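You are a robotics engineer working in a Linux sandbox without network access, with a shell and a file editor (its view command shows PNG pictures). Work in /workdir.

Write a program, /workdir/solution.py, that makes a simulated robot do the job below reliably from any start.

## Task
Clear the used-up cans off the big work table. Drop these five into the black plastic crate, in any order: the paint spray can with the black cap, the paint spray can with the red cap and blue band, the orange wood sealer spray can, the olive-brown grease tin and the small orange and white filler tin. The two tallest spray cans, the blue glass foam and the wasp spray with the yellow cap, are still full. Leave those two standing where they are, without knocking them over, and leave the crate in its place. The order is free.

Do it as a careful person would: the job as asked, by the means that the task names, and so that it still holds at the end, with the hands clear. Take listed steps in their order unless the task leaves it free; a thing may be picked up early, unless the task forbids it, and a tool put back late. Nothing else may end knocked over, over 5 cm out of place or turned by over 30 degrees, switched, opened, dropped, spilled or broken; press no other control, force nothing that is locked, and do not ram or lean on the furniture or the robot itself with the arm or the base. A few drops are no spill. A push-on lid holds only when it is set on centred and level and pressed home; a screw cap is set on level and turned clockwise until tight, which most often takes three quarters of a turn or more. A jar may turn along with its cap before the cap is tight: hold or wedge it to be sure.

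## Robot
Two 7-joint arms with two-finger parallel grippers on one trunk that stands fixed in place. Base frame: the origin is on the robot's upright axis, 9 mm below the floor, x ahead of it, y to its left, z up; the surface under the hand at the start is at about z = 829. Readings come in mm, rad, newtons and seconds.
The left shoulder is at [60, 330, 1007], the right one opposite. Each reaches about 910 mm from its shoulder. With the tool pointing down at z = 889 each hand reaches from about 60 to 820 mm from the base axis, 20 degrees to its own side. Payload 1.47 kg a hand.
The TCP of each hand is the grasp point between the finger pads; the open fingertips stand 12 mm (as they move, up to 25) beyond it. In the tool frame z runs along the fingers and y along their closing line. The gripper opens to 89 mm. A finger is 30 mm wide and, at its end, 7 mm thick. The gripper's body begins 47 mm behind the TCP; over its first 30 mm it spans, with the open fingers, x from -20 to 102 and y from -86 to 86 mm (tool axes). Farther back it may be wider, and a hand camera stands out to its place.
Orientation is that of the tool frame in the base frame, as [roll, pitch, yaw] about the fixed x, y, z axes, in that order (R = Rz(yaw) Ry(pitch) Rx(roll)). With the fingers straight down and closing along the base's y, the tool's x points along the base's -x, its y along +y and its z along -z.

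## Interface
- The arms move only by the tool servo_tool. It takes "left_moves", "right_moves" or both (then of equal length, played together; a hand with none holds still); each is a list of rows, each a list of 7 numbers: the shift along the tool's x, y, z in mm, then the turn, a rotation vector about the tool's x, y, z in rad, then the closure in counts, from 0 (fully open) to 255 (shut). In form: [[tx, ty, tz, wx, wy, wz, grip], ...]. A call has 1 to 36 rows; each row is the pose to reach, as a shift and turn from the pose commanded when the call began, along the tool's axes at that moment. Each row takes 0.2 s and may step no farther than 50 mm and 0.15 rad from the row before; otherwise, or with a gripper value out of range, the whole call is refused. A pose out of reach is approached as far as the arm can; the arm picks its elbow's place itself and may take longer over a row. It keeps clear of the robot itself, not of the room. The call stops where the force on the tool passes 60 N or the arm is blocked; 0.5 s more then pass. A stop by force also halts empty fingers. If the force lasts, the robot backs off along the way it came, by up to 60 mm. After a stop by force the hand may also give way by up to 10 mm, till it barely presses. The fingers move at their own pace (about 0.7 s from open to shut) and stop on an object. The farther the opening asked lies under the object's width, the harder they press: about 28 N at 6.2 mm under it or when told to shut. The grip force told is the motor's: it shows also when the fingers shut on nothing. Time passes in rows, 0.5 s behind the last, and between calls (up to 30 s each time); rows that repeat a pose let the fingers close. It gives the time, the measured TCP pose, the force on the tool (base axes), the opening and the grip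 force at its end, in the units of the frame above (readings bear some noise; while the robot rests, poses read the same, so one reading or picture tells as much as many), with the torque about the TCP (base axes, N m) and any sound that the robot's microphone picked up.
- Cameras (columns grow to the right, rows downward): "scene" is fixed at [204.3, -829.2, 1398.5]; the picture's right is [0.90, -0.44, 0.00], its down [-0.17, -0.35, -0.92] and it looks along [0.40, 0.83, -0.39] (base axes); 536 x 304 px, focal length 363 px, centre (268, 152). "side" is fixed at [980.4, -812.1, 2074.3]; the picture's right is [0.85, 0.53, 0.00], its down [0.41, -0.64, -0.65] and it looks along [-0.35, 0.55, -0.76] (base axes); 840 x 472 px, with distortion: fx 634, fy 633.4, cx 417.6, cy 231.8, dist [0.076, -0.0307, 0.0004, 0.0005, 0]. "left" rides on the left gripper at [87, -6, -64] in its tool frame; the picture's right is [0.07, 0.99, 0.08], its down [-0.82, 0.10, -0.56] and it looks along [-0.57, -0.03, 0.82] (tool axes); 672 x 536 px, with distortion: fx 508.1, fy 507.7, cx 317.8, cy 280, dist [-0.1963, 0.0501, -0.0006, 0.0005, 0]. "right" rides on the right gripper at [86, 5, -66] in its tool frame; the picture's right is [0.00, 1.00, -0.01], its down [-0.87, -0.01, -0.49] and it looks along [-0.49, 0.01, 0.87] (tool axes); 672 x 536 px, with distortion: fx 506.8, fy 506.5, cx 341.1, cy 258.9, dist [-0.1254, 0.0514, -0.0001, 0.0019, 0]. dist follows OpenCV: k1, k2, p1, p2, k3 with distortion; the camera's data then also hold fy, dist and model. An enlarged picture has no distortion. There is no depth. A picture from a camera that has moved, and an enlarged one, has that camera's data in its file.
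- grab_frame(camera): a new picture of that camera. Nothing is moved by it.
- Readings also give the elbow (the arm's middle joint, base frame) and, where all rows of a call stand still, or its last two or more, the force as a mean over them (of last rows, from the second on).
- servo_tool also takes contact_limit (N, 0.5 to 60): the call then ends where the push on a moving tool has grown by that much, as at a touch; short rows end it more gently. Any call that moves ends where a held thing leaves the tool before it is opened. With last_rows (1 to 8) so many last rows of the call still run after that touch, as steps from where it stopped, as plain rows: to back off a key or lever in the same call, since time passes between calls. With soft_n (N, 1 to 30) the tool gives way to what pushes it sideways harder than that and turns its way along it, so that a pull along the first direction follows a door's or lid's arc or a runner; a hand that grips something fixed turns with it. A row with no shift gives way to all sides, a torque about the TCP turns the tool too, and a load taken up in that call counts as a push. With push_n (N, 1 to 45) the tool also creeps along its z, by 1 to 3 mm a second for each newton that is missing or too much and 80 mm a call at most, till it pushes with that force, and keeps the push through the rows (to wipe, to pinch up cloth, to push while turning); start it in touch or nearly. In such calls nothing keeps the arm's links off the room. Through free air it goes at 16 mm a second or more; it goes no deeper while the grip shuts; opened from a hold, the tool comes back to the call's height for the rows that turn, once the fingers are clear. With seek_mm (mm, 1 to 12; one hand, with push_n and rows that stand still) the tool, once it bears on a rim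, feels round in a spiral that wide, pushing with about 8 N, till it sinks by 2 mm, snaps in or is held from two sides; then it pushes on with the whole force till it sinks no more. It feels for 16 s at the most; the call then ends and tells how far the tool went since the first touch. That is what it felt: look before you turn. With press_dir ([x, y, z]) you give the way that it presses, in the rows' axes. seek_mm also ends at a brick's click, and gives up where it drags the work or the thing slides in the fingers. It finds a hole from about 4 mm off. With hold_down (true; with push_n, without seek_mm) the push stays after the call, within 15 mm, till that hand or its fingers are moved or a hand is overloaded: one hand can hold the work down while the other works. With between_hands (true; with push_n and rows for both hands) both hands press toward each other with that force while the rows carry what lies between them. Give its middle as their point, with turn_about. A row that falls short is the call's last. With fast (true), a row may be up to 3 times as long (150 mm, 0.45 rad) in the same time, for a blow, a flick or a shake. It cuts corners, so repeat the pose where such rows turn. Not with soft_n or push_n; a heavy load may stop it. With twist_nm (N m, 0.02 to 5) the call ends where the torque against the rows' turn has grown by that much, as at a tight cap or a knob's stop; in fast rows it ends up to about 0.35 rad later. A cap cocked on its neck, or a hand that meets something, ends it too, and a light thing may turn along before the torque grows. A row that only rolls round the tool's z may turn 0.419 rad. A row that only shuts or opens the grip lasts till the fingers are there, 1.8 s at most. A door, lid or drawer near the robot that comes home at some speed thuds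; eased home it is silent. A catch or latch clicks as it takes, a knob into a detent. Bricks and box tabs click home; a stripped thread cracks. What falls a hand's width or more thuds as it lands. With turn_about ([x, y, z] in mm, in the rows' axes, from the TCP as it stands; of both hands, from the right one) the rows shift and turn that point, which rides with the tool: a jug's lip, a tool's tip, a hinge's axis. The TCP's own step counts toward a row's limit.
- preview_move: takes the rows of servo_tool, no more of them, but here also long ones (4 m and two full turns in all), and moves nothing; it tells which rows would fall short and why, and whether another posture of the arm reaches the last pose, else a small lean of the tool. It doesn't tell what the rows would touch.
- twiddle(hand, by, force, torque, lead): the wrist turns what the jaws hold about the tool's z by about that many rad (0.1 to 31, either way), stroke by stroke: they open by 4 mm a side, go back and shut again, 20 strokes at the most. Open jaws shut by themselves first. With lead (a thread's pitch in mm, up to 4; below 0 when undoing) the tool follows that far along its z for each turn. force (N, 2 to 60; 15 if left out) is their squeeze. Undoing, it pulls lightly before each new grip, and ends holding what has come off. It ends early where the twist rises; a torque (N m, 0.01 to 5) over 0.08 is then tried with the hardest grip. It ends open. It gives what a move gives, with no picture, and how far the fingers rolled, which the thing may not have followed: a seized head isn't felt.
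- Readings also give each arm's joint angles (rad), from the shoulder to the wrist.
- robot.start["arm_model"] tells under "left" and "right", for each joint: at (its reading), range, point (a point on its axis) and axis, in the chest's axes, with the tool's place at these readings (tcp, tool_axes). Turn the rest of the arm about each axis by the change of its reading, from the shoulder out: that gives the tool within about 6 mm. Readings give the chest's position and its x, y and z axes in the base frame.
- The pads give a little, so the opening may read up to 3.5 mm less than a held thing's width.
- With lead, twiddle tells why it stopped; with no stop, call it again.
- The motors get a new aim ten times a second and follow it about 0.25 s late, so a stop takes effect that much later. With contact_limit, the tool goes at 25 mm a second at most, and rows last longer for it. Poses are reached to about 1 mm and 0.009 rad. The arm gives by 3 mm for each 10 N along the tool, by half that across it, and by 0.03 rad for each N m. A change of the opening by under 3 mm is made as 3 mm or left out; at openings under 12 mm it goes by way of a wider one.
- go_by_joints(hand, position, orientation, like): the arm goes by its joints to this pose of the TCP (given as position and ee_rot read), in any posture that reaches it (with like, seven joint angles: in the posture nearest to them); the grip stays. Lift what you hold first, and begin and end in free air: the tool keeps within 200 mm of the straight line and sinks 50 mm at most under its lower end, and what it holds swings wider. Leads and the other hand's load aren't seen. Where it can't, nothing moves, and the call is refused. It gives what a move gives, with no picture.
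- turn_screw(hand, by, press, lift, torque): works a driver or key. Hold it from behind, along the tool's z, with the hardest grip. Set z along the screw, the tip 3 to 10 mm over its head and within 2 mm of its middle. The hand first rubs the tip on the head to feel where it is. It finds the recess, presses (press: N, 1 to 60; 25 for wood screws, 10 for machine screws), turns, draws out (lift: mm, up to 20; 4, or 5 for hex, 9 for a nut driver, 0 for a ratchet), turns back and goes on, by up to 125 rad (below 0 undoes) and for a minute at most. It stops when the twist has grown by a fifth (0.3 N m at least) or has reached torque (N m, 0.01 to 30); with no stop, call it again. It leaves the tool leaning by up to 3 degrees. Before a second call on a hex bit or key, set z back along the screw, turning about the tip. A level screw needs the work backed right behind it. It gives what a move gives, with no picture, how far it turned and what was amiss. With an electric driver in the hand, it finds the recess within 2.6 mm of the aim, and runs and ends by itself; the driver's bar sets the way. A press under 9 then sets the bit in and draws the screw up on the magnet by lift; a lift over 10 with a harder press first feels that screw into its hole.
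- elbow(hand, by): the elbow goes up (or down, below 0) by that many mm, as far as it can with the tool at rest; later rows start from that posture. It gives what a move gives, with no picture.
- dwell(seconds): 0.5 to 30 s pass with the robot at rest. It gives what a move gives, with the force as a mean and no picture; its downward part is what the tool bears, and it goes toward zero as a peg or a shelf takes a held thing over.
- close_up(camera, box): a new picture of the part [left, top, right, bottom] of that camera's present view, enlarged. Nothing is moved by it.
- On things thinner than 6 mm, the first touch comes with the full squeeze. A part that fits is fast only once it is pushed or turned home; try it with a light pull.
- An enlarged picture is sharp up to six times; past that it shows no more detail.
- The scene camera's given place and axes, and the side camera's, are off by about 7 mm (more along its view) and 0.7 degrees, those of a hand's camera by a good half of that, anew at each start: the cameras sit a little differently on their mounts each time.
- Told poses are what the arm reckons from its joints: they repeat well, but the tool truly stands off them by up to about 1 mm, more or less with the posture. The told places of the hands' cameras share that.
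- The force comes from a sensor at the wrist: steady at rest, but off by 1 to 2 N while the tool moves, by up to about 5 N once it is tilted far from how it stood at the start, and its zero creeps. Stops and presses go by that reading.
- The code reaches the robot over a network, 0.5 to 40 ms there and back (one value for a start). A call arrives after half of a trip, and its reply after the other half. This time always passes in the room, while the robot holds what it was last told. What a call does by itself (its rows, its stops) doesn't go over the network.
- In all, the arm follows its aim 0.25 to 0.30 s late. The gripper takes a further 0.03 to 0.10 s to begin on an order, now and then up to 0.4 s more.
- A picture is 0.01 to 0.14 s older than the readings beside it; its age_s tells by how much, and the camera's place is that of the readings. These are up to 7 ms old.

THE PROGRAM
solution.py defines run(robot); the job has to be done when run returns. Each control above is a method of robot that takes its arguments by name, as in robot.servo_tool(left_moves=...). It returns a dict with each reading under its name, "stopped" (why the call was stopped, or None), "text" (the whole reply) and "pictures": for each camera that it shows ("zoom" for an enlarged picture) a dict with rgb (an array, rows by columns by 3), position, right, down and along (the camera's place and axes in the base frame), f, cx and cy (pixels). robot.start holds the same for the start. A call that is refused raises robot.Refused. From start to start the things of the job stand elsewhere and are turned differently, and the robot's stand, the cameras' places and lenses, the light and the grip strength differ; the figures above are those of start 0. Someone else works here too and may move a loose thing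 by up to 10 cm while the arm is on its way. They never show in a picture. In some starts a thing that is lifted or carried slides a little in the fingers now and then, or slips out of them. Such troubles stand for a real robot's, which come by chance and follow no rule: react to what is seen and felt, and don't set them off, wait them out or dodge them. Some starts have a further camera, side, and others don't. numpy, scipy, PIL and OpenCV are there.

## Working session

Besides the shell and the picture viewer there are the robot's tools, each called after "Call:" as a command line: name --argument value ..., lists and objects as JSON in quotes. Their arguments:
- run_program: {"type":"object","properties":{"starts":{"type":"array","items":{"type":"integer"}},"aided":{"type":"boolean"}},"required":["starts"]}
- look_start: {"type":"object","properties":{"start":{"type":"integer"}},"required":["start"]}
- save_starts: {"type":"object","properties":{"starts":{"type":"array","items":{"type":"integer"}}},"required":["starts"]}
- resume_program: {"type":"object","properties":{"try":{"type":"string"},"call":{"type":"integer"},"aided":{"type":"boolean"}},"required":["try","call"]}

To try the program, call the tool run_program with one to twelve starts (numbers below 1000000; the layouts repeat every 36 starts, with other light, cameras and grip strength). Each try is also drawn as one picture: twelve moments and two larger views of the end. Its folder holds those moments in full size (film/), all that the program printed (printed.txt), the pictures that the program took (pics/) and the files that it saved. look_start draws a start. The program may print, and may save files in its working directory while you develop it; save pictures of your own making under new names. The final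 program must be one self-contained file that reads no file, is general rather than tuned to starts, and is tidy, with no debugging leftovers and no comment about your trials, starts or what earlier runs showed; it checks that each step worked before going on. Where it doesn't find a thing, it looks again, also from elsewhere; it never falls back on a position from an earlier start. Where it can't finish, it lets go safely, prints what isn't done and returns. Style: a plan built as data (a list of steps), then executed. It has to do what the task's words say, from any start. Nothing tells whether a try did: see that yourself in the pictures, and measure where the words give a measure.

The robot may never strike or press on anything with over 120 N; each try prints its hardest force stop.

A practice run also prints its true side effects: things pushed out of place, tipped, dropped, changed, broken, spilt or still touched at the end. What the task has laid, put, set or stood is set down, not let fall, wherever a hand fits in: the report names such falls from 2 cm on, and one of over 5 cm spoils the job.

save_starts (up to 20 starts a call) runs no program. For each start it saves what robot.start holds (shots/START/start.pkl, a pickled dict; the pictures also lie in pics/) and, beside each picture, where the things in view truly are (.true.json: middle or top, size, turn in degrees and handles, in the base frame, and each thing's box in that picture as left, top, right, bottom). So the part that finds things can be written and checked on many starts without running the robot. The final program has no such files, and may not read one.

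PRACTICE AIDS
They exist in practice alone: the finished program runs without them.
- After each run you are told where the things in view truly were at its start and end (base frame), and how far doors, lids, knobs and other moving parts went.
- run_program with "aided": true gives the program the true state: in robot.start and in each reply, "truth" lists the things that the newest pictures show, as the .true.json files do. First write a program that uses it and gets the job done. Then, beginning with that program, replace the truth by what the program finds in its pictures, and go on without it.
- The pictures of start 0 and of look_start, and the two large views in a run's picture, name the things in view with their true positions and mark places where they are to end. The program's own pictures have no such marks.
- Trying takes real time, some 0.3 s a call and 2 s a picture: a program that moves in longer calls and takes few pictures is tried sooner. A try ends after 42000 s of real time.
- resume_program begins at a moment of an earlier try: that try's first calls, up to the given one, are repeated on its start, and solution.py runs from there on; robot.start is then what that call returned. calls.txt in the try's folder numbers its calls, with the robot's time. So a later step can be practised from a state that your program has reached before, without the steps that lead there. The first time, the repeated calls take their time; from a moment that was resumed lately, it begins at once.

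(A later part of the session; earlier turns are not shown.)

```bash
cd /workdir; cat src/5_drive.py src/6_job.py
```

```text
# ---------------------------------------------------------- driving the robot

OPEN, SHUT = 0, 255
HOME_POSTURE = np.array([0.53, -0.72, -0.77, 1.59, 0.49, 1.51, -1.01])


class StepFailed(Exception):
    """A step did not have the effect that it should have."""


def other(hand):
    return "left" if hand == "right" else "right"


class Driver:
    """Turns poses into the robot's rows and keeps its newest readings."""

    def __init__(self, robot):
        self.robot, self.readings = robot, robot.start
        self.arms = {hand: Arm(robot.start, hand) for hand in HANDS}
        self.closure = dict.fromkeys(HANDS, OPEN)

    def read(self, hand, name):
        return np.array(self.readings[f"{hand}_{name}"], float)

    def pose(self, hand):
        return self.read(hand, "position"), Rotation.from_euler("xyz", self.read(hand, "ee_rot")).as_matrix()

    def joints(self, hand):
        return self.read(hand, "joint angles")

    def gap(self, hand):
        return float(self.read(hand, "finger_gap"))

    def load(self, hand):
        """The downward force on the tool, as a mean."""
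        self.readings = self.robot.dwell(seconds=0.5)
        return -self.read(hand, "mean force")[2]

    def spheres(self, hand):
        """One arm with its hand as it stands, coarsely."""
        arm, (position, axes) = self.arms[hand], self.pose(hand)
        links = np.c_[arm.sphere_centres(self.joints(hand)), arm.radii]
        return np.r_[links, np.c_[position + COARSE_HAND[:, :3] @ axes.T, COARSE_HAND[:, 3]]]

    def obstacles(self, hand):
        """The parts of the robot that this hand has to keep clear of."""
        trunk = beads((0, 0, 800), (0, 0, 1600), 50, 9)
        for arm in self.arms.values():
            trunk += beads(arm.shoulder, arm.shoulder - 200 * UP, 70, 3)
        return np.r_[self.spheres(other(hand)), trunk]

    def in_view(self, hand):
        """The parts of the robot that may hide things from this hand's camera."""
        position, axes = self.pose(hand)
        fingers = np.array([bead for x in (-12, 0, 12) for y in (-48, 48)
                            for bead in beads((x, y, 7), (x, y, -40), 9, 8)])
        return np.r_[np.c_[position + fingers[:, :3] @ axes.T, fingers[:, 3]], self.spheres(other(hand))]

    def rows(self, hand, path):
        position, axes = self.pose(hand)
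        turns = Rotation.from_matrix(axes.T @ path.axes).as_rotvec()
        return [[*row, self.closure[hand]] for row in np.c_[(path.positions - position) @ axes, turns].tolist()]

    def paced(self, hand, path, pace):
        """The path from the present pose, in rows of at most `pace` mm, eased at both ends."""
        position, axes = self.pose(hand)
        path = Path(position[None], axes[None]) + path
        turns = Rotation.from_matrix(path.axes)
        between = turns[:-1].inv() * turns[1:]
        spans = np.maximum(norm(np.diff(path.positions, axis=0)), 320 * between.magnitude()) / pace
        marks = np.r_[0, np.cumsum(spans + 1e-6)]
        speeds = np.r_[0.5, np.ones(int(marks[-1])), 0.5]
        where = np.interp(np.cumsum(speeds) / speeds.sum() * marks[-1], marks, np.arange(len(marks)))
        i = np.minimum(where.astype(int), len(spans) - 1)
        share = (where - i)[:, None]
        return Path(path.positions[i] + share * (path.positions[i + 1] - path.positions[i]),
                    (turns[i] * Rotation.from_rotvec(share * between[i].as_rotvec())).as_matrix())

    def move(self, hand, path, pace=40.0, **options):
        """Follow a path; tells why the robot stopped early, or None."""
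        path = self.paced(hand, path, pace)
        count = len(path.positions)
        for part in np.array_split(np.arange(count), -(-count // min(28, int(800 / pace)))):
            rows = self.rows(hand, self.paced(hand, path[part], pace))[:36]
            self.readings = self.robot.servo_tool(**{f"{hand}_moves": rows}, **options)
            if self.readings["stopped"]:
                return self.readings["stopped"]
        return None

    def reach(self, hand, path, pace=40.0, tolerance=12.0):
        """Follow a path to its end, or fail."""
        stopped = self.move(hand, path, pace)
        missed = norm(self.pose(hand)[0] - path.end[0])
        if stopped or missed > tolerance:
            raise StepFailed(stopped or f"the {hand} hand fell {missed:.0f} mm short")

    def line_to(self, hand, position, axes=None):
        pose = self.pose(hand)
        return Path.between(pose, (np.asarray(position, float), pose[1] if axes is None else axes), 8)

    def set_grip(self, hand, closure):
        self.closure[hand] = closure
        self.readings = self.robot.servo_tool(**{f"{hand}_moves": [[0.0] * 6 + [closure]]})

    def rise(self, hand, height):
        """Straight up to this height, or as far as the arm reaches."""
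        position = self.pose(hand)[0]
        top = self.arms[hand].within_reach(self.line_to(hand, np.r_[position[:2], height])).end[0]
        if top[2] > position[2] + 5:
            self.move(hand, self.line_to(hand, top), pace=30)

    def swing_to(self, hand, pose):
        """To a pose high above the table, along a path that unwinds the joints."""
        arm = self.arms[hand]
        postures, _ = arm.follow(HOME_POSTURE, Path.between(arm.tool_pose(HOME_POSTURE), pose, 12)[None])
        path = Path(*arm.tool_pose(np.linspace(self.joints(hand), postures[0, -1], 25)[1:]))
        straight = np.linspace(self.pose(hand)[0][2], pose[0][2], 25)[1:]
        path.positions[:, 2] = np.maximum(path.positions[:, 2], straight - 20)
        self.move(hand, path, pace=45)

    def park(self, hand):
        """To the home pose and posture, from a pose above the things on the table."""
        position, axes = self.arms[hand].tool_pose(HOME_POSTURE)
        if norm(self.pose(hand)[0] - position) > 15:
            self.swing_to(hand, (position, axes))
        if np.abs(self.joints(hand) - HOME_POSTURE).max() > 0.4:
            with contextlib.suppress(self.robot.Refused):
                self.readings = self.robot.go_by_joints(
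                    hand=hand, position=position.tolist(), like=HOME_POSTURE.tolist(),
                    orientation=Rotation.from_matrix(axes).as_euler("xyz").tolist())
        if norm(self.pose(hand)[0] - position) > 100:
            raise StepFailed(f"the {hand} hand didn't get home")
# -------------------------------------------------------------------- the job

# Poses to look from, as x, y, z, heading and tilt (degrees) of the left hand; the right hand
# mirrors them. The second round is for what the first doesn't show.
LOOKING_ROUNDS = [
    [(430, 130, 1380, -70, 60), (400, 150, 1330, -30, 30), (620, 130, 1330, -20, 55),
     (600, 400, 1330, -20, 40), (470, 300, 1350, 60, 50), (400, 470, 1350, 15, 40)],
    [(520, 80, 1330, -90, 45), (500, 200, 1350, -10, 45), (690, 200, 1290, -30, 50),
     (520, 520, 1330, 40, 45), (400, 560, 1330, 70, 45), (330, 300, 1330, 0, 25)],
]
AHEAD = (640, 250, 1330, -15, 60)
SAFE_HEIGHT = 1300.0
TRIES_PER_CAN = 16
LEAST_WEIGHT = 1.0


def pose_for(hand, x, y, z, turn, tilt):
    side = HANDS[hand]
    return np.array([x, side * y, z]), tool_axes(side * deg(turn), deg(tilt))


@dataclass
class Step:
    title: str
    action: callable
    arguments: tuple = ()


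class Job:
    """The steps that plans are made of, and what is known while they run."""

    def __init__(self, robot):
        self.robot, self.driver, self.world = robot, Driver(robot), World()
        self.mounts = {hand: np.zeros(6) for hand in HANDS}
        self.tries = Counter()
        self.not_found = set()
        self.tare = 0.0

    def execute(self, plan):
        """Do the steps in their order; tells whether all of them worked."""
        for step in plan:
            try:
                step.action(*step.arguments)
            except (StepFailed, self.robot.Refused) as failure:
                print(f"Could not {step.title}: {failure}")
                return False
        return True

    # Looking

    def look(self, hand):
        picture = self.robot.grab_frame(camera=hand)["pictures"][hand]
        return View(picture, self.mounts[hand], self.driver.in_view(hand))

    def look_from(self, hand, poses):
        """A picture from each of the poses, and one from home."""
        views = []
        for pose in poses:
            self.driver.swing_to(hand, pose)
            views.append(self.look(hand))
        self.driver.park(hand)
        return views + [self.look(hand)]

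    def update(self, views):
        for name in displaced(views, self.world) if self.world.crate else []:
            self.world.forget(name)
        find_missing(views, self.world)

    def survey(self):
        """Look all over the table, and once more from elsewhere if something is missing."""
        views = []
        for poses in LOOKING_ROUNDS:
            for hand in HANDS:
                views += self.look_from(hand, [pose_for(hand, *pose) for pose in poses])
            if self.world.table is None:
                self.world.table = measure_table(views, list(self.mounts.values()))
            if self.world.table is not None:
                self.update(views)
            if not self.world.missing():
                break
        self.not_found = set(self.world.missing())
        if self.world.crate is None:
            raise StepFailed("the crate is nowhere to be seen")

    def review(self, hand):
        """Look into the crate on the way home, and find again whatever has moved."""
        position = np.array([620, 130 * HANDS[hand], 1330])
        aim = self.world.crate.foot - position if self.world.crate else np.array([250, 0, 0])
        tilt = np.interp(norm(aim[:2]), [150, 450], deg([42, 62]))
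        self.update(self.look_from(hand, [(position, tool_axes(heading(aim), tilt))]) + [self.look(other(hand))])
        self.not_found &= set(self.world.missing())
        if set(self.world.missing()) - self.not_found:
            self.survey()

    def check_places(self, views):
        """Fail if a thing on the table, or more than one can that stands in the crate, has left its place."""
        moved = displaced(views, self.world)
        in_crate = [self.world.cans[name] for name in moved if name in USED_UP and name not in self.world.left_over()]
        if len(moved) > len(in_crate) or sum(can.upright for can in in_crate) > 1:
            for name in moved:
                self.world.forget(name)
            raise StepFailed(f"the {' and the '.join(moved)} moved")

    # Picking up

    def planner(self, hand):
        return Planner(self.world.presumed(), self.driver.arms[hand], self.driver.obstacles(hand))

    def waiting(self):
        """The used-up cans that are seen outside the crate and not given up."""
        return [self.world.cans[name] for name in self.world.left_over()
                if name in self.world.cans and self.tries[name] < TRIES_PER_CAN]

    def routes(self, kind, can):
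        """Lists of routes to the can: for each hand from home, and by way of a pose that brings the elbow forward."""
        for hand in HANDS:
            planner, home = self.planner(hand), self.driver.pose(hand)
            for start in (home, pose_for(hand, *AHEAD)):
                swing = Path.between(home, start, 12)
                postures, _ = planner.arm.follow(self.driver.joints(hand), swing[None])
                routes = kind(planner, can, start, postures[0, -1])
                for route in routes:
                    route.legs["hover"] = swing + route.legs["hover"]
                if routes:
                    yield routes

    def choose_pick(self):
        """The best pick and delivery of the can that is easiest to get at; tins first, which stay below the rim."""
        choices = [(min(some[0].cost for some in routes) + 0.5 * bool(can.cap), routes)
                   for can in self.waiting() if (routes := list(self.routes(Planner.picks, can)))]
        for _, routes in sorted(choices, key=lambda choice: choice[0]):
            pairs = []
            for picks in itertools.zip_longest(*map(varied, routes)):
                for pick in filter(None, picks):
                    if delivery := self.planner(pick.hand).delivery(pick.hold, pick.legs["approach"].end, pick.joints):
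                        pairs.append((pick, delivery))
                if any(delivery.cost < FAIR_DELIVERY for _, delivery in pairs):
                    break
            if pairs:
                return min(pairs, key=lambda pair: pair[0].cost + pair[1].cost)
        return None, None

    def choose_roll(self):
        routes = [some[0] for can in self.waiting() if abs(can.axis[2]) < 0.2
                  for some in self.routes(Planner.rolls, can)]
        if not routes:
            raise StepFailed("no hand can get at what is left")
        return min(routes, key=by_cost)

    def aim(self, pick, views):
        """See that all is still in its place, and set the grip on the can as it now shows."""
        name = pick.hold.can.name
        views += [self.look(pick.hand), self.look(other(pick.hand))]
        self.check_places(views[-2:])
        planned = self.world.cans[name]
        steps = CanModel.STANDING_STEPS if planned.upright else CanModel.FALLEN_STEPS
        can = Search(name, views, self.world).refine(CanModel.pose(planned), steps)
        shift = (can.middle - planned.middle) * (1, 1, 0)
        if norm(shift) > 5 or can.axis @ planned.axis < np.cos(deg(4)):
            self.world.enter(can)
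            raise StepFailed(f"it is {norm(shift):.0f} mm off its planned place")
        pick.correction = shift

    def close_in(self, route):
        self.driver.reach(route.hand, route.legs["approach"].shifted(route.correction), pace=15)
        self.world.forget(route.hold.can.name)

    def holds(self, route):
        return abs(self.driver.gap(route.hand) + 1 - 2 * route.hold.can.radius) < 8

    def check_grip(self, route):
        if not self.holds(route):
            raise StepFailed(f"the fingers are {self.driver.gap(route.hand):.0f} mm apart")

    def grip(self, pick):
        self.tare = self.driver.load(pick.hand)
        self.driver.set_grip(pick.hand, SHUT)
        self.check_grip(pick)

    def roll(self, route):
        """Feel for the can's top, then stroke across it with a light push."""
        hand = route.hand
        near, touch, end = (route.legs[label].end[0] for label in ("approach", "touch", "roll"))
        position, axes = self.driver.pose(hand)
        if not self.driver.move(hand, self.driver.line_to(hand, position + 2 * (touch - near)), 1.5, contact_limit=3):
            raise StepFailed("the fingers met nothing")
        stroke = self.driver.line_to(hand, self.driver.pose(hand)[0] + end - touch)
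        if stopped := self.driver.move(hand, stroke, 4, push_n=5, press_dir=(unit(touch - near) @ axes).tolist()):
            raise StepFailed(stopped)

    def reaching_plan(self, route):
        hand, name, views = route.hand, route.hold.can.name, []
        return [
            Step(f"go above the {name}", self.driver.reach, (hand, route.legs["hover"])),
            Step(f"aim at the {name}", self.aim, (route, views)),
            Step(f"go down to the {name}", self.driver.reach, (hand, route.legs["descend"], 30)),
            Step(f"aim at the {name}", self.aim, (route, views)),
            Step(f"close in on the {name}", self.close_in, (route,)),
        ]

    def picking_plan(self, pick):
        return self.reaching_plan(pick) + [Step(f"grip the {pick.hold.can.name}", self.grip, (pick,))]

    def rolling_plan(self, route):
        return self.reaching_plan(route) + [Step(f"roll the {route.hold.can.name} clear", self.roll, (route,))]

    # Delivering

    def check_load(self, route):
        """Feel and see that a lifted can is all there and sits in the hand as it did."""
        self.check_grip(route)
        hold, can = route.hold, route.hold.can_at(*self.driver.pose(route.hand))
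        if not (can.cap and can.upright and 0 < hold.tilt < deg(80)):
            return
        if self.driver.load(route.hand) - self.tare < LEAST_WEIGHT:
            hold.sound = False
            raise StepFailed("its weight isn't in the hand")
        slide = measure_slide(self.look(route.hand), can)
        if slide > 12:
            hold.can = replace(hold.can, foot=hold.can.foot - slide * hold.can.axis)
            hold.sound = hold.can.top @ hold.can.axis > can.cap + 16
            raise StepFailed(f"it slid {slide:.0f} mm in the fingers")

    def check_crate(self, hand):
        if crate_moved([self.look(other(hand))], self.world):
            self.world.forget(Crate.name)
            raise StepFailed("it has moved")

    def lower(self, route):
        """Go down gently; after a touch, take the load off again."""
        hand = route.hand
        if self.driver.move(hand, route.legs["lower"], pace=20, contact_limit=8):
            self.driver.rise(hand, self.driver.pose(hand)[0][2] + 6)
        can, crate = route.hold.can_at(*self.driver.pose(hand)), self.world.crate
        short = norm(self.driver.pose(hand)[0] - route.legs["lower"].end[0])
        if short > 15 and min(can.foot[2], can.top[2]) > crate.rim - 60:
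            raise StepFailed(f"it stopped {short:.0f} mm short")

    def set_down(self, hand, position, axes=None):
        """Go down till the table bears the can; that also seats a cap that has come loose."""
        self.driver.move(hand, self.driver.line_to(hand, position, axes), pace=15, contact_limit=12)

    def let_go(self, hand):
        self.driver.set_grip(hand, OPEN)
        if self.driver.gap(hand) < 78:
            raise StepFailed("the fingers didn't open")

    def drop(self, route):
        self.let_go(route.hand)
        can = route.hold.can_at(*self.driver.pose(route.hand))
        self.world.dropped_in[can.name] = replace(can, foot=np.r_[can.middle[:2], self.world.crate.floor], axis=UP)

    def delivery_plan(self, route):
        hand, name = route.hand, route.hold.can.name
        return [
            Step(f"ease the {name} up", self.driver.reach, (hand, route.legs["ease"], 7)),
            Step(f"hold the {name}", self.check_load, (route,)),
            Step(f"lift the {name}", self.driver.reach, (hand, route.legs["lift"], 30)),
            Step(f"hold the {name}", self.check_load, (route,)),
            Step(f"carry the {name}", self.driver.reach, (hand, route.legs["carry"], 35)),
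            Step(f"hold the {name}", self.check_grip, (route,)),
            Step("aim at the crate", self.check_crate, (hand,)),
            Step(f"lower the {name}", self.lower, (route,)),
            Step(f"hold the {name}", self.check_grip, (route,)),
            Step("aim at the crate", self.check_crate, (hand,)),
            Step(f"drop the {name}", self.drop, (route,)),
            Step(f"back off the {name}", self.driver.reach, (hand, route.legs["back off"], 3)),
            Step("leave the crate", self.driver.reach, (hand, route.legs["rise"], 30)),
        ]

    def putting_back_plan(self, pick):
        hand, name, approach = pick.hand, pick.hold.can.name, pick.legs["approach"].shifted(pick.correction)
        now, grip = self.driver.pose(hand), approach.end
        near = np.r_[grip[0][:2], min(now[0][2], grip[0][2] + 110)], grip[1]
        back = Path.between(now, near, 8)
        if norm((now[0] - grip[0])[:2]) > 30:
            high, above = ((np.r_[position[:2], SAFE_HEIGHT], axes) for position, axes in (now, grip))
            back = Path.between(now, high, 8) + Path.between(high, above, 16) + Path.between(above, near, 8)
        return [
            Step(f"carry the {name} back", self.driver.reach, (hand, self.driver.arms[hand].within_reach(back), 25)),
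            Step(f"set the {name} down", self.set_down, (hand, *grip)),
            Step(f"let go of the {name}", self.let_go, (hand,)),
            Step(f"back off the {name}", self.driver.reach, (hand, approach[:1], 8)),
        ]

    def deliver(self, pick, route):
        """Take the can into the crate, by a new route after a hitch; if that can't be done, put it back."""
        hand = pick.hand
        for _ in range(3):
            if self.execute(self.delivery_plan(route)) or not self.holds(pick):
                return
            if not pick.hold.sound:
                break
            if self.world.crate is None or self.world.crate.outside(self.driver.pose(hand)[0]) < 0:
                self.driver.rise(hand, route.legs["carry"].end[0][2])
            self.update([self.look(other(hand))])
            route = self.world.crate and self.planner(hand).delivery(
                pick.hold, self.driver.pose(hand), self.driver.joints(hand))
            if not route:
                break
        if not self.execute(self.putting_back_plan(pick)) and self.holds(pick):
            self.set_down(hand, np.r_[self.driver.pose(hand)[0][:2], pick.legs["approach"].end[0][2]])

    # The whole

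    def clear_next_can(self):
        """Take one can into the crate or, if none can be gripped, roll one to where it can."""
        if not self.waiting():
            return
        route, delivery = self.choose_pick()
        if route is None:
            route = self.choose_roll()
            self.execute(self.rolling_plan(route))
        elif self.execute(self.picking_plan(route)):
            self.deliver(route, delivery)
            self.world.forget(route.hold.can.name)
        self.tries[route.hold.can.name] += 1
        self.free_hand(route.hand)
        self.review(route.hand)

    def free_hand(self, hand):
        if self.driver.closure[hand] != OPEN:
            self.driver.set_grip(hand, OPEN)
        self.driver.rise(hand, SAFE_HEIGHT - 90)

    def park_hands(self):
        for hand in HANDS:
            self.driver.rise(hand, SAFE_HEIGHT)
        for hand in HANDS:
            self.driver.park(hand)

    def report(self):
        world = self.world
        open_points = [f"the {name} was dropped in but can't be seen in the crate" if name in world.dropped_in
                       else f"the {name} was not found" for name in world.missing()]
        for name, can in world.cans.items():
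            if name in USED_UP and not (world.crate and world.crate.holds(can)):
                open_points.append(f"the {name} is not in the crate")
            elif name not in USED_UP and not can.upright:
                open_points.append(f"the {name} is not standing")
        print("Not done, or not confirmed: " + "; ".join(open_points) if open_points
              else "Done: the five used-up cans are in the crate and the two full ones stand.")


def run(robot):
    job = Job(robot)
    plan = [Step("raise the hands", job.park_hands), Step("survey the table", job.survey)]
    plan += [Step("clear a can", job.clear_next_can)] * (len(USED_UP) * TRIES_PER_CAN)
    job.execute(plan)
    job.execute([Step("take the hands away", job.park_hands)])
    job.report()
```

View /workdir/runs/039_start86/film.png

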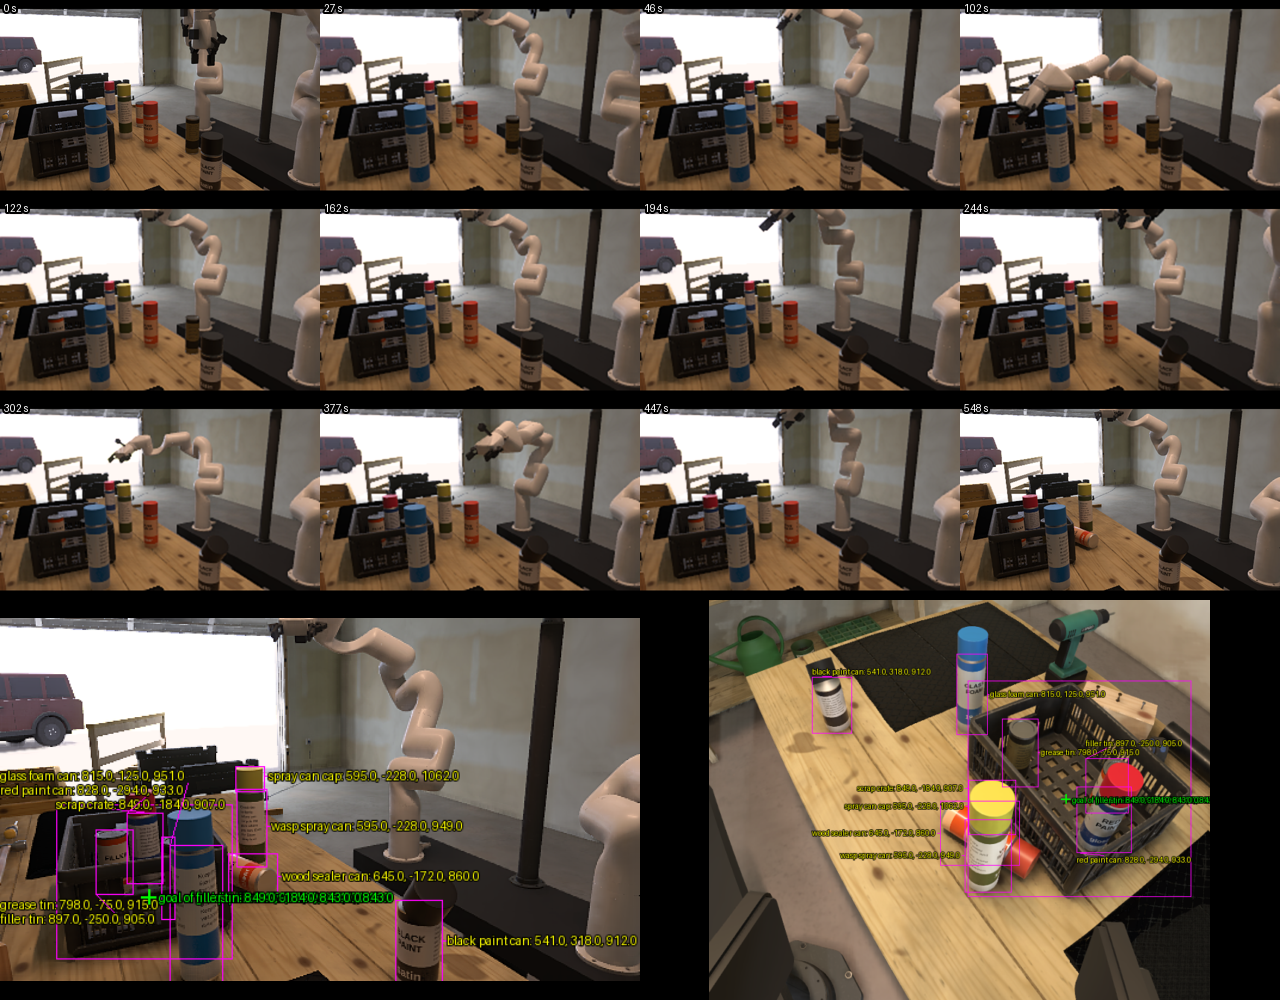

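```bash
cd /workdir; cut -c1-200 runs/039_start86/calls.txt | sed -n 70,260p; ls runs/039_start86/pics/*.png | xargs -n1 basename | tr '\n' ' '; cat dev/mont.py
```

```text
70 144.1 s servo_tool
71 148.4 s servo_tool
72 148.5 s grab_frame
73 151.8 s servo_tool
74 151.8 s grab_frame
75 153.8 s servo_tool
76 155.3 s servo_tool
77 156.9 s servo_tool
78 159.5 s servo_tool
79 159.5 s grab_frame
80 162.5 s servo_tool
81 162.5 s grab_frame
82 162.6 s grab_frame
83 172.7 s servo_tool
84 176.1 s servo_tool
85 176.1 s grab_frame
86 176.2 s grab_frame
87 178.5 s servo_tool
88 178.5 s grab_frame
89 178.6 s grab_frame
90 180.6 s servo_tool
91 181.7 s dwell
92 183.4 s servo_tool
93 185.1 s servo_tool
94 186.1 s dwell
95 186.1 s grab_frame
96 187.8 s servo_tool
97 189.1 s servo_tool
98 190.9 s servo_tool
99 193.9 s servo_tool
100 193.9 s grab_frame
101 196.9 s servo_tool
102 198.2 s go_by_joints
103 198.2 s grab_frame
104 198.3 s grab_frame
105 203.5 s servo_tool
106 203.5 s grab_frame
107 205.8 s servo_tool
108 205.8 s grab_frame
109 207.8 s servo_tool
110 207.8 s grab_frame
111 210.0 s servo_tool
112 210.1 s grab_frame
113 213.1 s servo_tool
114 213.1 s grab_frame
115 215.3 s servo_tool
116 215.3 s grab_frame
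117 218.0 s servo_tool
118 218.0 s grab_frame
119 220.4 s servo_tool
120 220.5 s grab_frame
121 222.7 s servo_tool
122 222.7 s grab_frame
123 224.6 s servo_tool
124 224.6 s grab_frame
125 226.8 s servo_tool
126 226.8 s grab_frame
127 229.8 s servo_tool
128 229.9 s grab_frame
129 232.1 s servo_tool
130 232.1 s grab_frame
131 234.8 s servo_tool
132 234.8 s grab_frame
133 244.2 s servo_tool
134 244.3 s grab_frame
135 247.3 s servo_tool
136 247.3 s grab_frame
137 249.1 s servo_tool
138 249.2 s grab_frame
139 252.0 s servo_tool
140 252.0 s grab_frame
141 253.8 s servo_tool
142 253.9 s grab_frame
143 256.7 s servo_tool
144 256.7 s grab_frame
145 259.3 s servo_tool
146 260.8 s go_by_joints
147 260.8 s grab_frame
148 263.4 s servo_tool
149 263.5 s grab_frame
150 266.6 s servo_tool
151 266.6 s grab_frame
152 268.5 s servo_tool
153 268.5 s grab_frame
154 271.3 s servo_tool
155 271.4 s grab_frame
156 273.2 s servo_tool
157 273.2 s grab_frame
158 276.2 s servo_tool
159 276.2 s grab_frame
160 278.9 s servo_tool
161 280.4 s go_by_joints
162 280.4 s grab_frame
163 302.4 s servo_tool
164 302.4 s grab_frame
165 302.5 s grab_frame
166 304.9 s servo_tool
167 304.9 s grab_frame
168 305.0 s grab_frame
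169 306.9 s servo_tool
170 308.0 s dwell
171 309.7 s servo_tool
172 311.2 s servo_tool
173 312.3 s dwell
174 312.3 s grab_frame
175 314.4 s servo_tool
176 315.5 s dwell
177 315.5 s grab_frame
178 318.9 s servo_tool
179 318.9 s grab_frame
180 324.3 s servo_tool
181 324.3 s grab_frame
182 325.3 s servo_tool
183 328.5 s servo_tool
184 330.2 s servo_tool
185 331.4 s servo_tool
186 334.8 s servo_tool
187 334.8 s grab_frame
188 338.4 s servo_tool
189 338.4 s grab_frame
190 338.5 s grab_frame
191 353.7 s servo_tool
192 353.7 s grab_frame
193 353.8 s grab_frame
194 356.3 s servo_tool
195 356.3 s grab_frame
196 356.4 s grab_frame
197 358.3 s servo_tool
198 359.3 s dwell
199 361.0 s servo_tool
200 362.6 s servo_tool
201 363.6 s dwell
202 363.6 s grab_frame
203 365.6 s servo_tool
204 366.7 s dwell
205 368.4 s servo_tool
206 370.1 s servo_tool
207 371.1 s servo_tool
208 374.0 s servo_tool
209 376.6 s servo_tool
210 378.9 s servo_tool
211 378.9 s grab_frame
212 382.1 s servo_tool
213 383.7 s go_by_joints
214 383.8 s grab_frame
215 383.8 s grab_frame
216 402.2 s servo_tool
217 405.4 s servo_tool
218 405.4 s grab_frame
219 405.5 s grab_frame
220 406.8 s servo_tool
221 410.3 s servo_tool
222 410.3 s grab_frame
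223 413.5 s servo_tool
224 413.6 s grab_frame
225 413.6 s grab_frame
226 419.0 s servo_tool
227 419.1 s grab_frame
228 422.1 s servo_tool
229 422.1 s grab_frame
230 424.2 s servo_tool
231 424.2 s grab_frame
232 426.4 s servo_tool
233 426.5 s grab_frame
234 429.5 s servo_tool
235 429.5 s grab_frame
236 431.7 s servo_tool
237 431.8 s grab_frame
238 434.4 s servo_tool
239 434.4 s grab_frame
240 437.6 s servo_tool
241 437.6 s grab_frame
242 439.8 s servo_tool
243 439.9 s grab_frame
244 441.9 s servo_tool
245 441.9 s grab_frame
246 444.1 s servo_tool
247 444.1 s grab_frame
248 447.3 s servo_tool
249 447.3 s grab_frame
250 450.3 s servo_tool
251 450.4 s grab_frame
252 453.7 s servo_tool
253 453.8 s grab_frame
254 462.8 s servo_tool
255 462.9 s grab_frame
256 465.9 s servo_tool
257 465.9 s grab_frame
258 467.7 s servo_tool
259 467.8 s grab_frame
260 470.6 s servo_tool
000_left.png 000_right.png 000_scene.png 000_side.png 010_left.png 013_left.png 015_left.png 017_left.png 020_left.png 022_left.png 024_left.png 027_right.png 029_right.png 031_right.png 034_right.png 036_right.png 039_right.png 041_right.png 044_right.png 045_left.png 047_right.png 048_left.png 057_left.png 060_left.png 068_right.png 072_right.png 073_left.png 076_left.png 077_right.png 079_left.png 080_right.png 088_right.png 091_right.png 096_left.png 099_left.png 100_right.png 104_right.png 105_left.png 107_right.png 108_left.png 115_right.png 121_right.png 124_right.png 125_left.png 127_left.png 130_left.png 132_left.png 134_left.png 136_left.png 138_left.png 141_left.png 143_right.png 145_right.png 147_right.png 149_right.png 152_right.png 154_right.png 156_right.png 159_left.png 161_left.png 163_left.png 165_left.png 167_left.png 169_left.png 173_left.png 175_right.png 177_right.png 179_right.png 181_right.png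 184_right.png 186_right.png 189_right.png 192_right.png 193_left.png 195_right.png 196_left.png 202_right.png 205_right.png 208_left.png 210_left.png 216_right.png 219_right.png 220_left.png 222_right.png 223_left.png 226_right.png 227_left.png 233_right.png 243_right.png 246_right.png 247_left.png 251_right.png 252_left.png 255_right.png 257_right.png 258_left.png 260_left.png 262_left.png 265_left.png 267_left.png 269_left.png 271_left.png 273_left.png 275_right.png 277_right.png 279_right.png 281_right.png 284_right.png 286_right.png 288_right.png 290_left.png 292_left.png 294_left.png 296_left.png 299_left.png 301_left.png 304_left.png 306_right.png 308_right.png 310_right.png 312_right.png 314_right.png 316_right.png 320_right.png 323_right.png 324_left.png 326_right.png 327_left.png 333_right.png 336_right.png 341_right.png 344_right.png 345_left.png import cv2,sys,numpy as np
def mont(ims,n,out,w=None):
    ims=[cv2.imread(i) if isinstance(i,str) else i for i in ims]
    h0,w0=ims[0].shape[:2]; w=w or w0; h=int(h0*w/w0)
    ims=[cv2.resize(i,(w,h),interpolation=cv2.INTER_AREA) for i in ims]
    while len(ims)%n: ims.append(np.zeros_like(ims[0]))
    cv2.imwrite(out,np.vstack([np.hstack(ims[i:i+n]) for i in range(0,len(ims),n)]))
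if __name__=='__main__': mont(sys.argv[3:],int(sys.argv[1]),'/workdir/dev/v.png',int(sys.argv[2]))
```

```bash
cd /workdir/runs/039_start86/pics; python3 /workdir/dev/mont.py 3 440 107_right.png 115_right.png 124_right.png 125_left.png 134_left.png 136_left.png 141_left.png 233_right.png 243_right.png; cd /workdir; cat src/4_plan.py
```

```text
# -------------------------------------------------------- planning a transfer

PALM_BEHIND, PALM_FRONT, PALM_GAP = 47.0, 25.0, 6.0
LEAST_CLEARANCE, AMPLE_CLEARANCE = 5.0, 22.0
FAIR_DELIVERY = 8.0
FINGERTIP, FINGER_SIDE = 12.0, 51.0
FEEL, ROLL_STROKE, LIFT_OFF, BACK_OFF = 8.0, 24.0, 25.0, 39.0


@dataclass
class Hold:
    """A can as it sits in the hand, in the tool frame."""
    tilt: float
    can: Can
    cost: float
    sound: bool = True

    @staticmethod
    def choices(can):
        """Ways to hold a can; a spray can only by its body, since its cap pulls off."""
        def hold(tilt, beyond, depth, cost):
            axis = np.array([np.sin(tilt), 0, -np.cos(tilt)])
            return Hold(tilt, replace(can, foot=beyond * UP - (can.height - depth) * axis, axis=axis), cost)

        def by_side(tilt, depth, cost):
            beyond = (can.radius + PALM_GAP + PALM_FRONT * abs(np.cos(tilt))) / abs(np.sin(tilt)) - PALM_BEHIND
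            return hold(tilt, max(beyond, 3), depth, cost)

        def by_top(tilt, cost):
            beyond = 8 * np.sin(tilt)
            depth = (PALM_BEHIND - PALM_GAP + beyond - can.radius * np.sin(tilt)) / np.cos(tilt)
            return hold(tilt, beyond, depth, cost)

        if not can.upright:
            middle = norm(can.top - can.balance)
            return [by_side(deg(sign * (90 + lean)), middle + shift,
                            abs(lean + 15) / 40 + abs(shift + 8) / 20 - 0.3 * sign)
                    for sign, lean, shift in grid([1, -1], [-38, -22, 0, 20, 38], [-40, -18, 0, 22, 42, 58])
                    if can.cap + 20 < middle + shift < can.height - 20 and lean * shift >= 0]
        if can.cap:
            return [by_side(deg(tilt), can.cap + below, (tilt - 63) / 30 + (40 - below) / 15)
                    for tilt in (63, 69, 75) for below in (40, 27)]
        return [by_top(deg(tilt), (45 - tilt) / 30) for tilt in (45, 32, 15, 0)] + [by_side(deg(62), 45, 0.8)]

    def spheres(self):
        can = self.can
        rims = [(*point, 7) for end in (can.foot + 6 * can.axis, can.top - 6 * can.axis)
                for point in end + (can.radius - 6) * can.ring(10)]
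        inset = can.radius * can.axis
        return np.r_[HAND_SPHERES, rims + beads(can.foot + inset, can.top - inset, can.radius + 1, 7)]

    def can_at(self, position, axes):
        return replace(self.can, foot=position + axes @ self.can.foot, axis=axes @ self.can.axis)

    def backed_off(self, positions, axes):
        """The poses drawn back level from the can, and well clear of a cap: rubbing up along it pulls it off."""
        return positions - (BACK_OFF if self.can.cap else BACK_OFF / 3) * axes[..., 2] * (1, 1, 0), axes


@dataclass
class Route:
    """Named legs of a movement, how poor it is, the posture at its end and a shift from a closer look."""
    cost: float
    hand: str
    hold: Hold
    legs: dict
    joints: np.ndarray
    correction: np.ndarray = None


def by_cost(choice):
    return choice.cost


def varied(routes):
    """A sample of sorted routes: the best one for each of a few holds, and two more."""
    by_hold = {id(route.hold): route for route in reversed(routes)}
    return sorted(by_hold.values(), key=by_cost)[:4] + routes[8:20:8]


def tightness(clearance):
    """A cost that grows as the clearance runs out."""
    lack = np.clip((AMPLE_CLEARANCE - clearance) / (AMPLE_CLEARANCE - LEAST_CLEARANCE), 0, None)
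    return np.where(clearance < LEAST_CLEARANCE, np.inf, 4 * lack ** 2)


class Planner:
    """Plans the movements of one arm while the other rests."""

    def __init__(self, world, arm, robot_spheres):
        self.world, self.arm, self.robot_spheres = world, arm, robot_spheres
        self.skyline = max([world.crate.rim] + [can.top[2] for can in world.cans.values()])

    def clearance(self, path, spheres, without):
        """Least distance from spheres riding on the tool to the things around."""
        gaps = np.full(path.positions.shape[:-1], np.inf)
        extent = (norm(spheres[:, :3]) + spheres[:, 3]).max() + AMPLE_CLEARANCE
        for thing in self.world.things(without):
            near = thing.distance(path.positions) < extent
            distances = thing.distance(path[near].carry(spheres[:, :3])) - spheres[:, 3]
            gaps[near] = np.minimum(gaps[near], distances.min(-1))
        return gaps.min(-1)

    def try_paths(self, joints, path, spheres, name):
        """The cost of each path for the whole arm, and the postures at the ends."""
        postures, able = self.arm.follow(joints, path)
        cost = np.full(len(able), np.inf)
        if able.any():
            path, centres = path[able], self.arm.sphere_centres(postures[able])
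            links = np.minimum(self.world.distance(centres, name), centres[..., 2] - self.world.table)
            clearance = np.minimum(self.clearance(path, spheres, name),
                                   (links - self.arm.radii).min((-1, -2)) - 5)
            coarse = np.r_[COARSE_HAND, spheres[spheres[:, 3] > 26]]
            outer = np.concatenate([centres[..., 6::2, :], path.carry(coarse[:, :3])], -2)
            radii = np.r_[self.arm.radii[6::2], coarse[:, 3]] + 10
            own = np.min([(norm(outer - s[:3]) - s[3] - radii).min((-1, -2))
                          for s in self.robot_spheres], axis=0)
            travel = np.abs(np.diff(postures[able], axis=1)).max(-1).sum(-1)
            cost[able] = tightness(clearance) + tightness(own / 2) / 2 + 0.25 * travel
        return cost, postures[:, -1]

    def approaches(self, hold, goals, back, pose, joints):
        """Routes from the present pose down to these tool poses, the last bit along the fingers."""
        positions, axes = goals
        near = positions - back * axes[..., 2], axes
        approach = Path.between(near, goals, 4)
        lowest = (approach.carry(HAND_SPHERES[:, :3])[..., 2] - HAND_SPHERES[:, 3]).min((1, 2))
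        free = np.flatnonzero((self.clearance(approach, HAND_SPHERES, hold.can.name) > LEAST_CLEARANCE)
                              & (lowest > self.world.table + 1))
        if not len(free):
            return []
        above = near[0] + (self.skyline + 70 - near[0][:, 2:]) * UP, axes
        legs = {"hover": self.arm.within_reach(Path.between(pose, above, 14)),
                "descend": self.arm.within_reach(Path.between(above, near, 12)), "approach": approach}
        costs, ends = self.try_paths(joints, (legs["hover"] + legs["descend"] + approach)[free],
                                     HAND_SPHERES, hold.can.name)
        costs += hold.cost + 0.8 * (back < 50)
        return [Route(cost, self.arm.hand, hold, {label: leg[i] for label, leg in legs.items()}, end)
                for cost, i, end in zip(costs, free, ends) if np.isfinite(cost)]

    def picks(self, can, pose, joints):
        """Routes to a grip on the can, the best first."""
        routes = []
        if can.axis[2] > 0.5:
            toward = level(heading(can.foot - self.arm.shoulder) + deg(np.arange(-120, 121, 6)))
            toward = unit(np.cross(can.axis, np.cross(toward, can.axis)))
        else:
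            toward = down_across(can.axis, deg(np.arange(-24, 25, 6)))
        for hold, back in itertools.product(sorted(Hold.choices(can), key=by_cost), (65, 30)):
            if sum(route.cost < hold.cost + 0.6 for route in routes) < 20:
                axes = axes_about(can.axis, toward, hold.tilt)
                routes += self.approaches(hold, (can.foot - axes @ hold.can.foot, axes), back, pose, joints)
        return sorted(routes, key=by_cost)

    def rolls(self, can, pose, joints):
        """Routes that roll a lying can out into the open under the fingertips, the best first.

        The hand leans away from what is behind the can, but no more than it must, or the can skids.
        """
        side, core = unit(np.cross(can.axis, UP)), np.linspace(can.foot, can.top, 5)
        ahead = max(side, -side, key=lambda way: self.world.distance(core + ROLL_STROKE * way, can.name).min())
        if self.world.distance(core + ROLL_STROKE * ahead, can.name)[1:-1].min() < can.radius:
            return []
        cants, places = grid(deg(np.arange(-54, 55, 9)), np.linspace(60, can.height - can.cap - 66, 3)).T[..., None]
        routes = []
        for lean in deg([-26, -19, -13, -8, 8, 19, 26]):
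            square = axes_about(np.cross(side, can.axis), -ahead, lean)
            forward, inward = square[:, 0] * np.sign(square[:, 0] @ ahead), square[:, 2]
            axes = square @ Rotation.from_rotvec(cants * (1, 0, 0)).as_matrix()
            tip = FINGERTIP * axes[..., 2] + FINGER_SIDE * np.sign(cants) * axes[..., 1]
            start = can.foot + places * can.axis - (can.radius + FEEL) * inward - ROLL_STROKE / 2 * forward - tip
            for route in self.approaches(Hold(lean, can, 12 * abs(lean)), (start, axes), 30, pose, joints):
                near = route.legs["approach"][-1:]
                route.legs["touch"] = near.shifted(FEEL * inward)
                route.legs["roll"] = route.legs["touch"].shifted(ROLL_STROKE * (ahead + forward))
                route.cost += self.try_paths(route.joints, route.legs["roll"][None], HAND_SPHERES, can.name)[0][0]
                routes.append(route)
        return sorted((route for route in routes if np.isfinite(route.cost)), key=by_cost)

    def landings(self, can, lying):
        """Places in the crate for a can's middle, its headings there, and how poor they are.

        Bare floor is best: far back, on this arm's side and close to a wall or a can, to leave room for the rest.
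        """
        crate = self.world.crate
        room = crate.half - crate.WALL - can.radius - 12
        turns = deg(np.arange(0, 360, 15 if lying else 360))
        choice = grid(*(np.linspace(-r, r, int(r / 8) + 1) for r in room), turns)
        spots = crate.foot + choice[:, :2] @ crate.axes + (crate.FLOOR + can.radius) * UP
        headings = crate.yaw + choice[:, 2]
        axes = level(headings[:, None] + [0, np.pi / 2])
        if lying:
            outline = grid(np.linspace(-0.5, 0.5, 7) * can.height, [-can.radius, 0, can.radius])
        else:
            outline = can.radius * level(deg(np.arange(0, 360, 30)))[:, :2]
        points = spots[:, None] + outline @ axes
        fits = (crate.outside(points).max(-1) < 0) & (crate.distance(points).min(-1) > 10)
        gaps = self.world.distance(points, can.name)
        cost = np.interp(gaps.min(-1), [-15, 0, 18], [14, 5, 0]) + 0.02 * gaps.mean(-1)
        cost += 1 - (spots - crate.foot) @ (0.01, 0.012 * HANDS[self.arm.hand], 0)
        return spots[fits], headings[fits], cost[fits]

    def standing_in_crate(self, hold):
        """Tool poses in which the can would stand on the crate's floor, and their costs."""
        spots, _, costs = self.landings(hold.can, lying=False)
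        index, swing = grid(np.arange(len(spots)), deg(np.arange(-60, 61, 12))).T
        spots, costs = spots[index.astype(int)], costs[index.astype(int)]
        axes = tool_axes(heading(spots - self.arm.shoulder) + swing, hold.tilt)
        return spots - hold.can.radius * UP - axes @ hold.can.foot, axes, costs + 0.5 * np.abs(swing)

    def lying_in_crate(self, hold):
        """Tool poses in which the can would lie on the crate's floor or touch it with one end, and their costs.

        A spray can that is held level off its middle may swing and knock its cap against the hand.
        """
        spots, headings, costs = self.landings(hold.can, lying=True)
        if hold.can.cap:
            costs += 2 + 0.25 * abs(hold.can.balance @ hold.can.axis)
        index, slope, roll = grid(np.arange(len(spots)), deg([-24, -12, 0, 12, 24]), deg(np.arange(-42, 43, 14))).T
        index = index.astype(int)
        axis = np.cos(slope)[:, None] * level(headings[index]) + np.sin(slope)[:, None] * UP
        axes = axes_about(axis, down_across(axis, roll), hold.tilt)
        middles = spots[index] + np.abs(axis[:, 2:]) * hold.can.height / 2 * UP
        return middles - axes @ hold.can.middle, axes, costs[index] + 3 * np.abs(slope) + 2.5 * roll ** 2

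    def release_poses(self, hold, positions, axes, cost):
        """Rank, cost, position and axes of poses to let go in above the given ones, the best first.

        The arm reaches the crate only over its wall, so the can falls the last bit.
        """
        wrists = self.arm.wrist(positions, axes)
        cramped = np.flatnonzero(norm(wrists[:, :2]) < WRIST_REACH)
        cramped = np.random.default_rng(0).permutation(cramped)[:9000]
        name, poses = hold.can.name, []
        for fall in (3, 15, 27, 39, 51, 63, 75, 87, 100, 120, 140, 160, 185):
            cramped = cramped[norm(wrists[cramped] + fall * UP) < WRIST_REACH]
            raised = positions[cramped] + fall * UP
            release = raised[:, None], axes[cramped, None]
            clearance = np.min([
                self.clearance(Path(*release), hold.spheres(), name),
                self.clearance(Path(*hold.backed_off(*release)), HAND_SPHERES, name),
                self.world.distance(wrists[cramped] + self.arm.shoulder + fall * UP, name) - 55], axis=0)
            total = cost[cramped] + 0.012 * fall + (fall / 60) ** 2
            poses.append((total + tightness(clearance), total, raised, axes[cramped]))
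            cramped = cramped[clearance < AMPLE_CLEARANCE + 25]
        rank, cost, positions, axes = (np.concatenate(part) for part in zip(*poses))
        order = np.argsort(rank)[:np.isfinite(rank).sum()]
        return rank[order], cost[order], positions[order], axes[order]

    def passing(self, path, hold):
        """A cost for carrying the can over or close by those that have to stay standing."""
        middles = path.carry(hold.can.middle[None])[..., 0, :2]
        return sum(np.interp(norm(middles - can.foot[:2]), [70, 190], [3, 0]).mean(-1)
                   for can in self.world.cans.values() if can.name not in USED_UP)

    def ease_off(self, hold, pose):
        """The pose a little above a grip, shifted away from whatever the can lies against."""
        spans, angles = grid([0, 7, 14, 21], deg(np.arange(0, 360, 20))).T
        eased = Path.between(pose, (pose[0] + spans[:, None] * level(angles) + LIFT_OFF * UP, pose[1]), 1)
        best = np.argmin(tightness(self.clearance(eased, hold.spheres(), hold.can.name)) + spans / 7)
        return self.arm.within_reach(eased[best])

    def delivery(self, hold, pose, joints):
        """The best route from a grip on the can into the crate and out again, or None."""
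        routes = []
        for way in (self.standing_in_crate, self.lying_in_crate):
            if all(route.cost > FAIR_DELIVERY for route in routes):
                routes += self.routes_to(self.release_poses(hold, *way(hold)), hold, pose, joints)
        return min(routes, key=by_cost, default=None)

    def routes_to(self, releases, hold, pose, joints):
        """Good routes from a grip on the can to one of the poses to let go in, and away from it."""
        def raised(poses, height):
            """The poses, raised till the can hangs well above this height."""
            positions, axes = poses
            depth = (hold.spheres()[:, 3] - axes[..., 2, :] @ hold.spheres()[:, :3].T).max(-1)
            return positions + np.maximum(height + depth + 45 - positions[..., 2], 0)[..., None] * UP, axes

        rank, extra, positions, axes = releases
        name, routes = hold.can.name, []
        ease = self.ease_off(hold, pose)
        table, rim = self.world.table, self.world.crate.rim
        for first in range(0, min(len(rank), 3000), 60):
            if any(route.cost < rank[first] + 2 + first / 150 for route in routes):
                break
            batch = slice(first, first + 60)
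            release = positions[batch], axes[batch]
            start = np.broadcast_to(ease.end[0], release[0].shape), ease.end[1]
            back = hold.backed_off(*release)
            out = back[0] + np.maximum(self.skyline + 70 - back[0][:, 2:], 0) * UP, release[1]
            leave = Path.between(release, back, 2), self.arm.within_reach(Path.between(back, out, 7))
            for base, top in ((table, rim), (rim, rim), (rim + 50, rim + 50), (self.skyline, self.skyline)):
                lifted, over = raised(start, base), raised(release, top)
                legs = {"lift": Path.between(start, lifted, 8), "carry": Path.between(lifted, over, 20),
                        "lower": Path.between(over, release, 7)}
                legs = {label: self.arm.within_reach(leg) for label, leg in legs.items()}
                legs["back off"], legs["rise"] = leave
                loaded, ends = self.try_paths(joints, legs["lift"] + legs["carry"] + legs["lower"],
                                              hold.spheres(), name)
                empty, _ = self.try_paths(ends, legs["back off"] + legs["rise"], HAND_SPHERES, name)
                leeway = self.clearance(legs["carry"][:, 3:], hold.spheres()[len(HAND_SPHERES):], name)
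                costs = (extra[batch] + np.maximum(loaded, empty) + self.passing(legs["carry"], hold)
                         + np.interp(leeway, [10, 35], [2, 0]) + (base + top - 2 * table) / 500)
                i = np.argmin(costs)
                if np.isfinite(costs[i]):
                    legs = {"ease": ease, **{label: leg[i] for label, leg in legs.items()}}
                    routes.append(Route(costs[i], self.arm.hand, hold, legs, ends[i]))
        return routes
```

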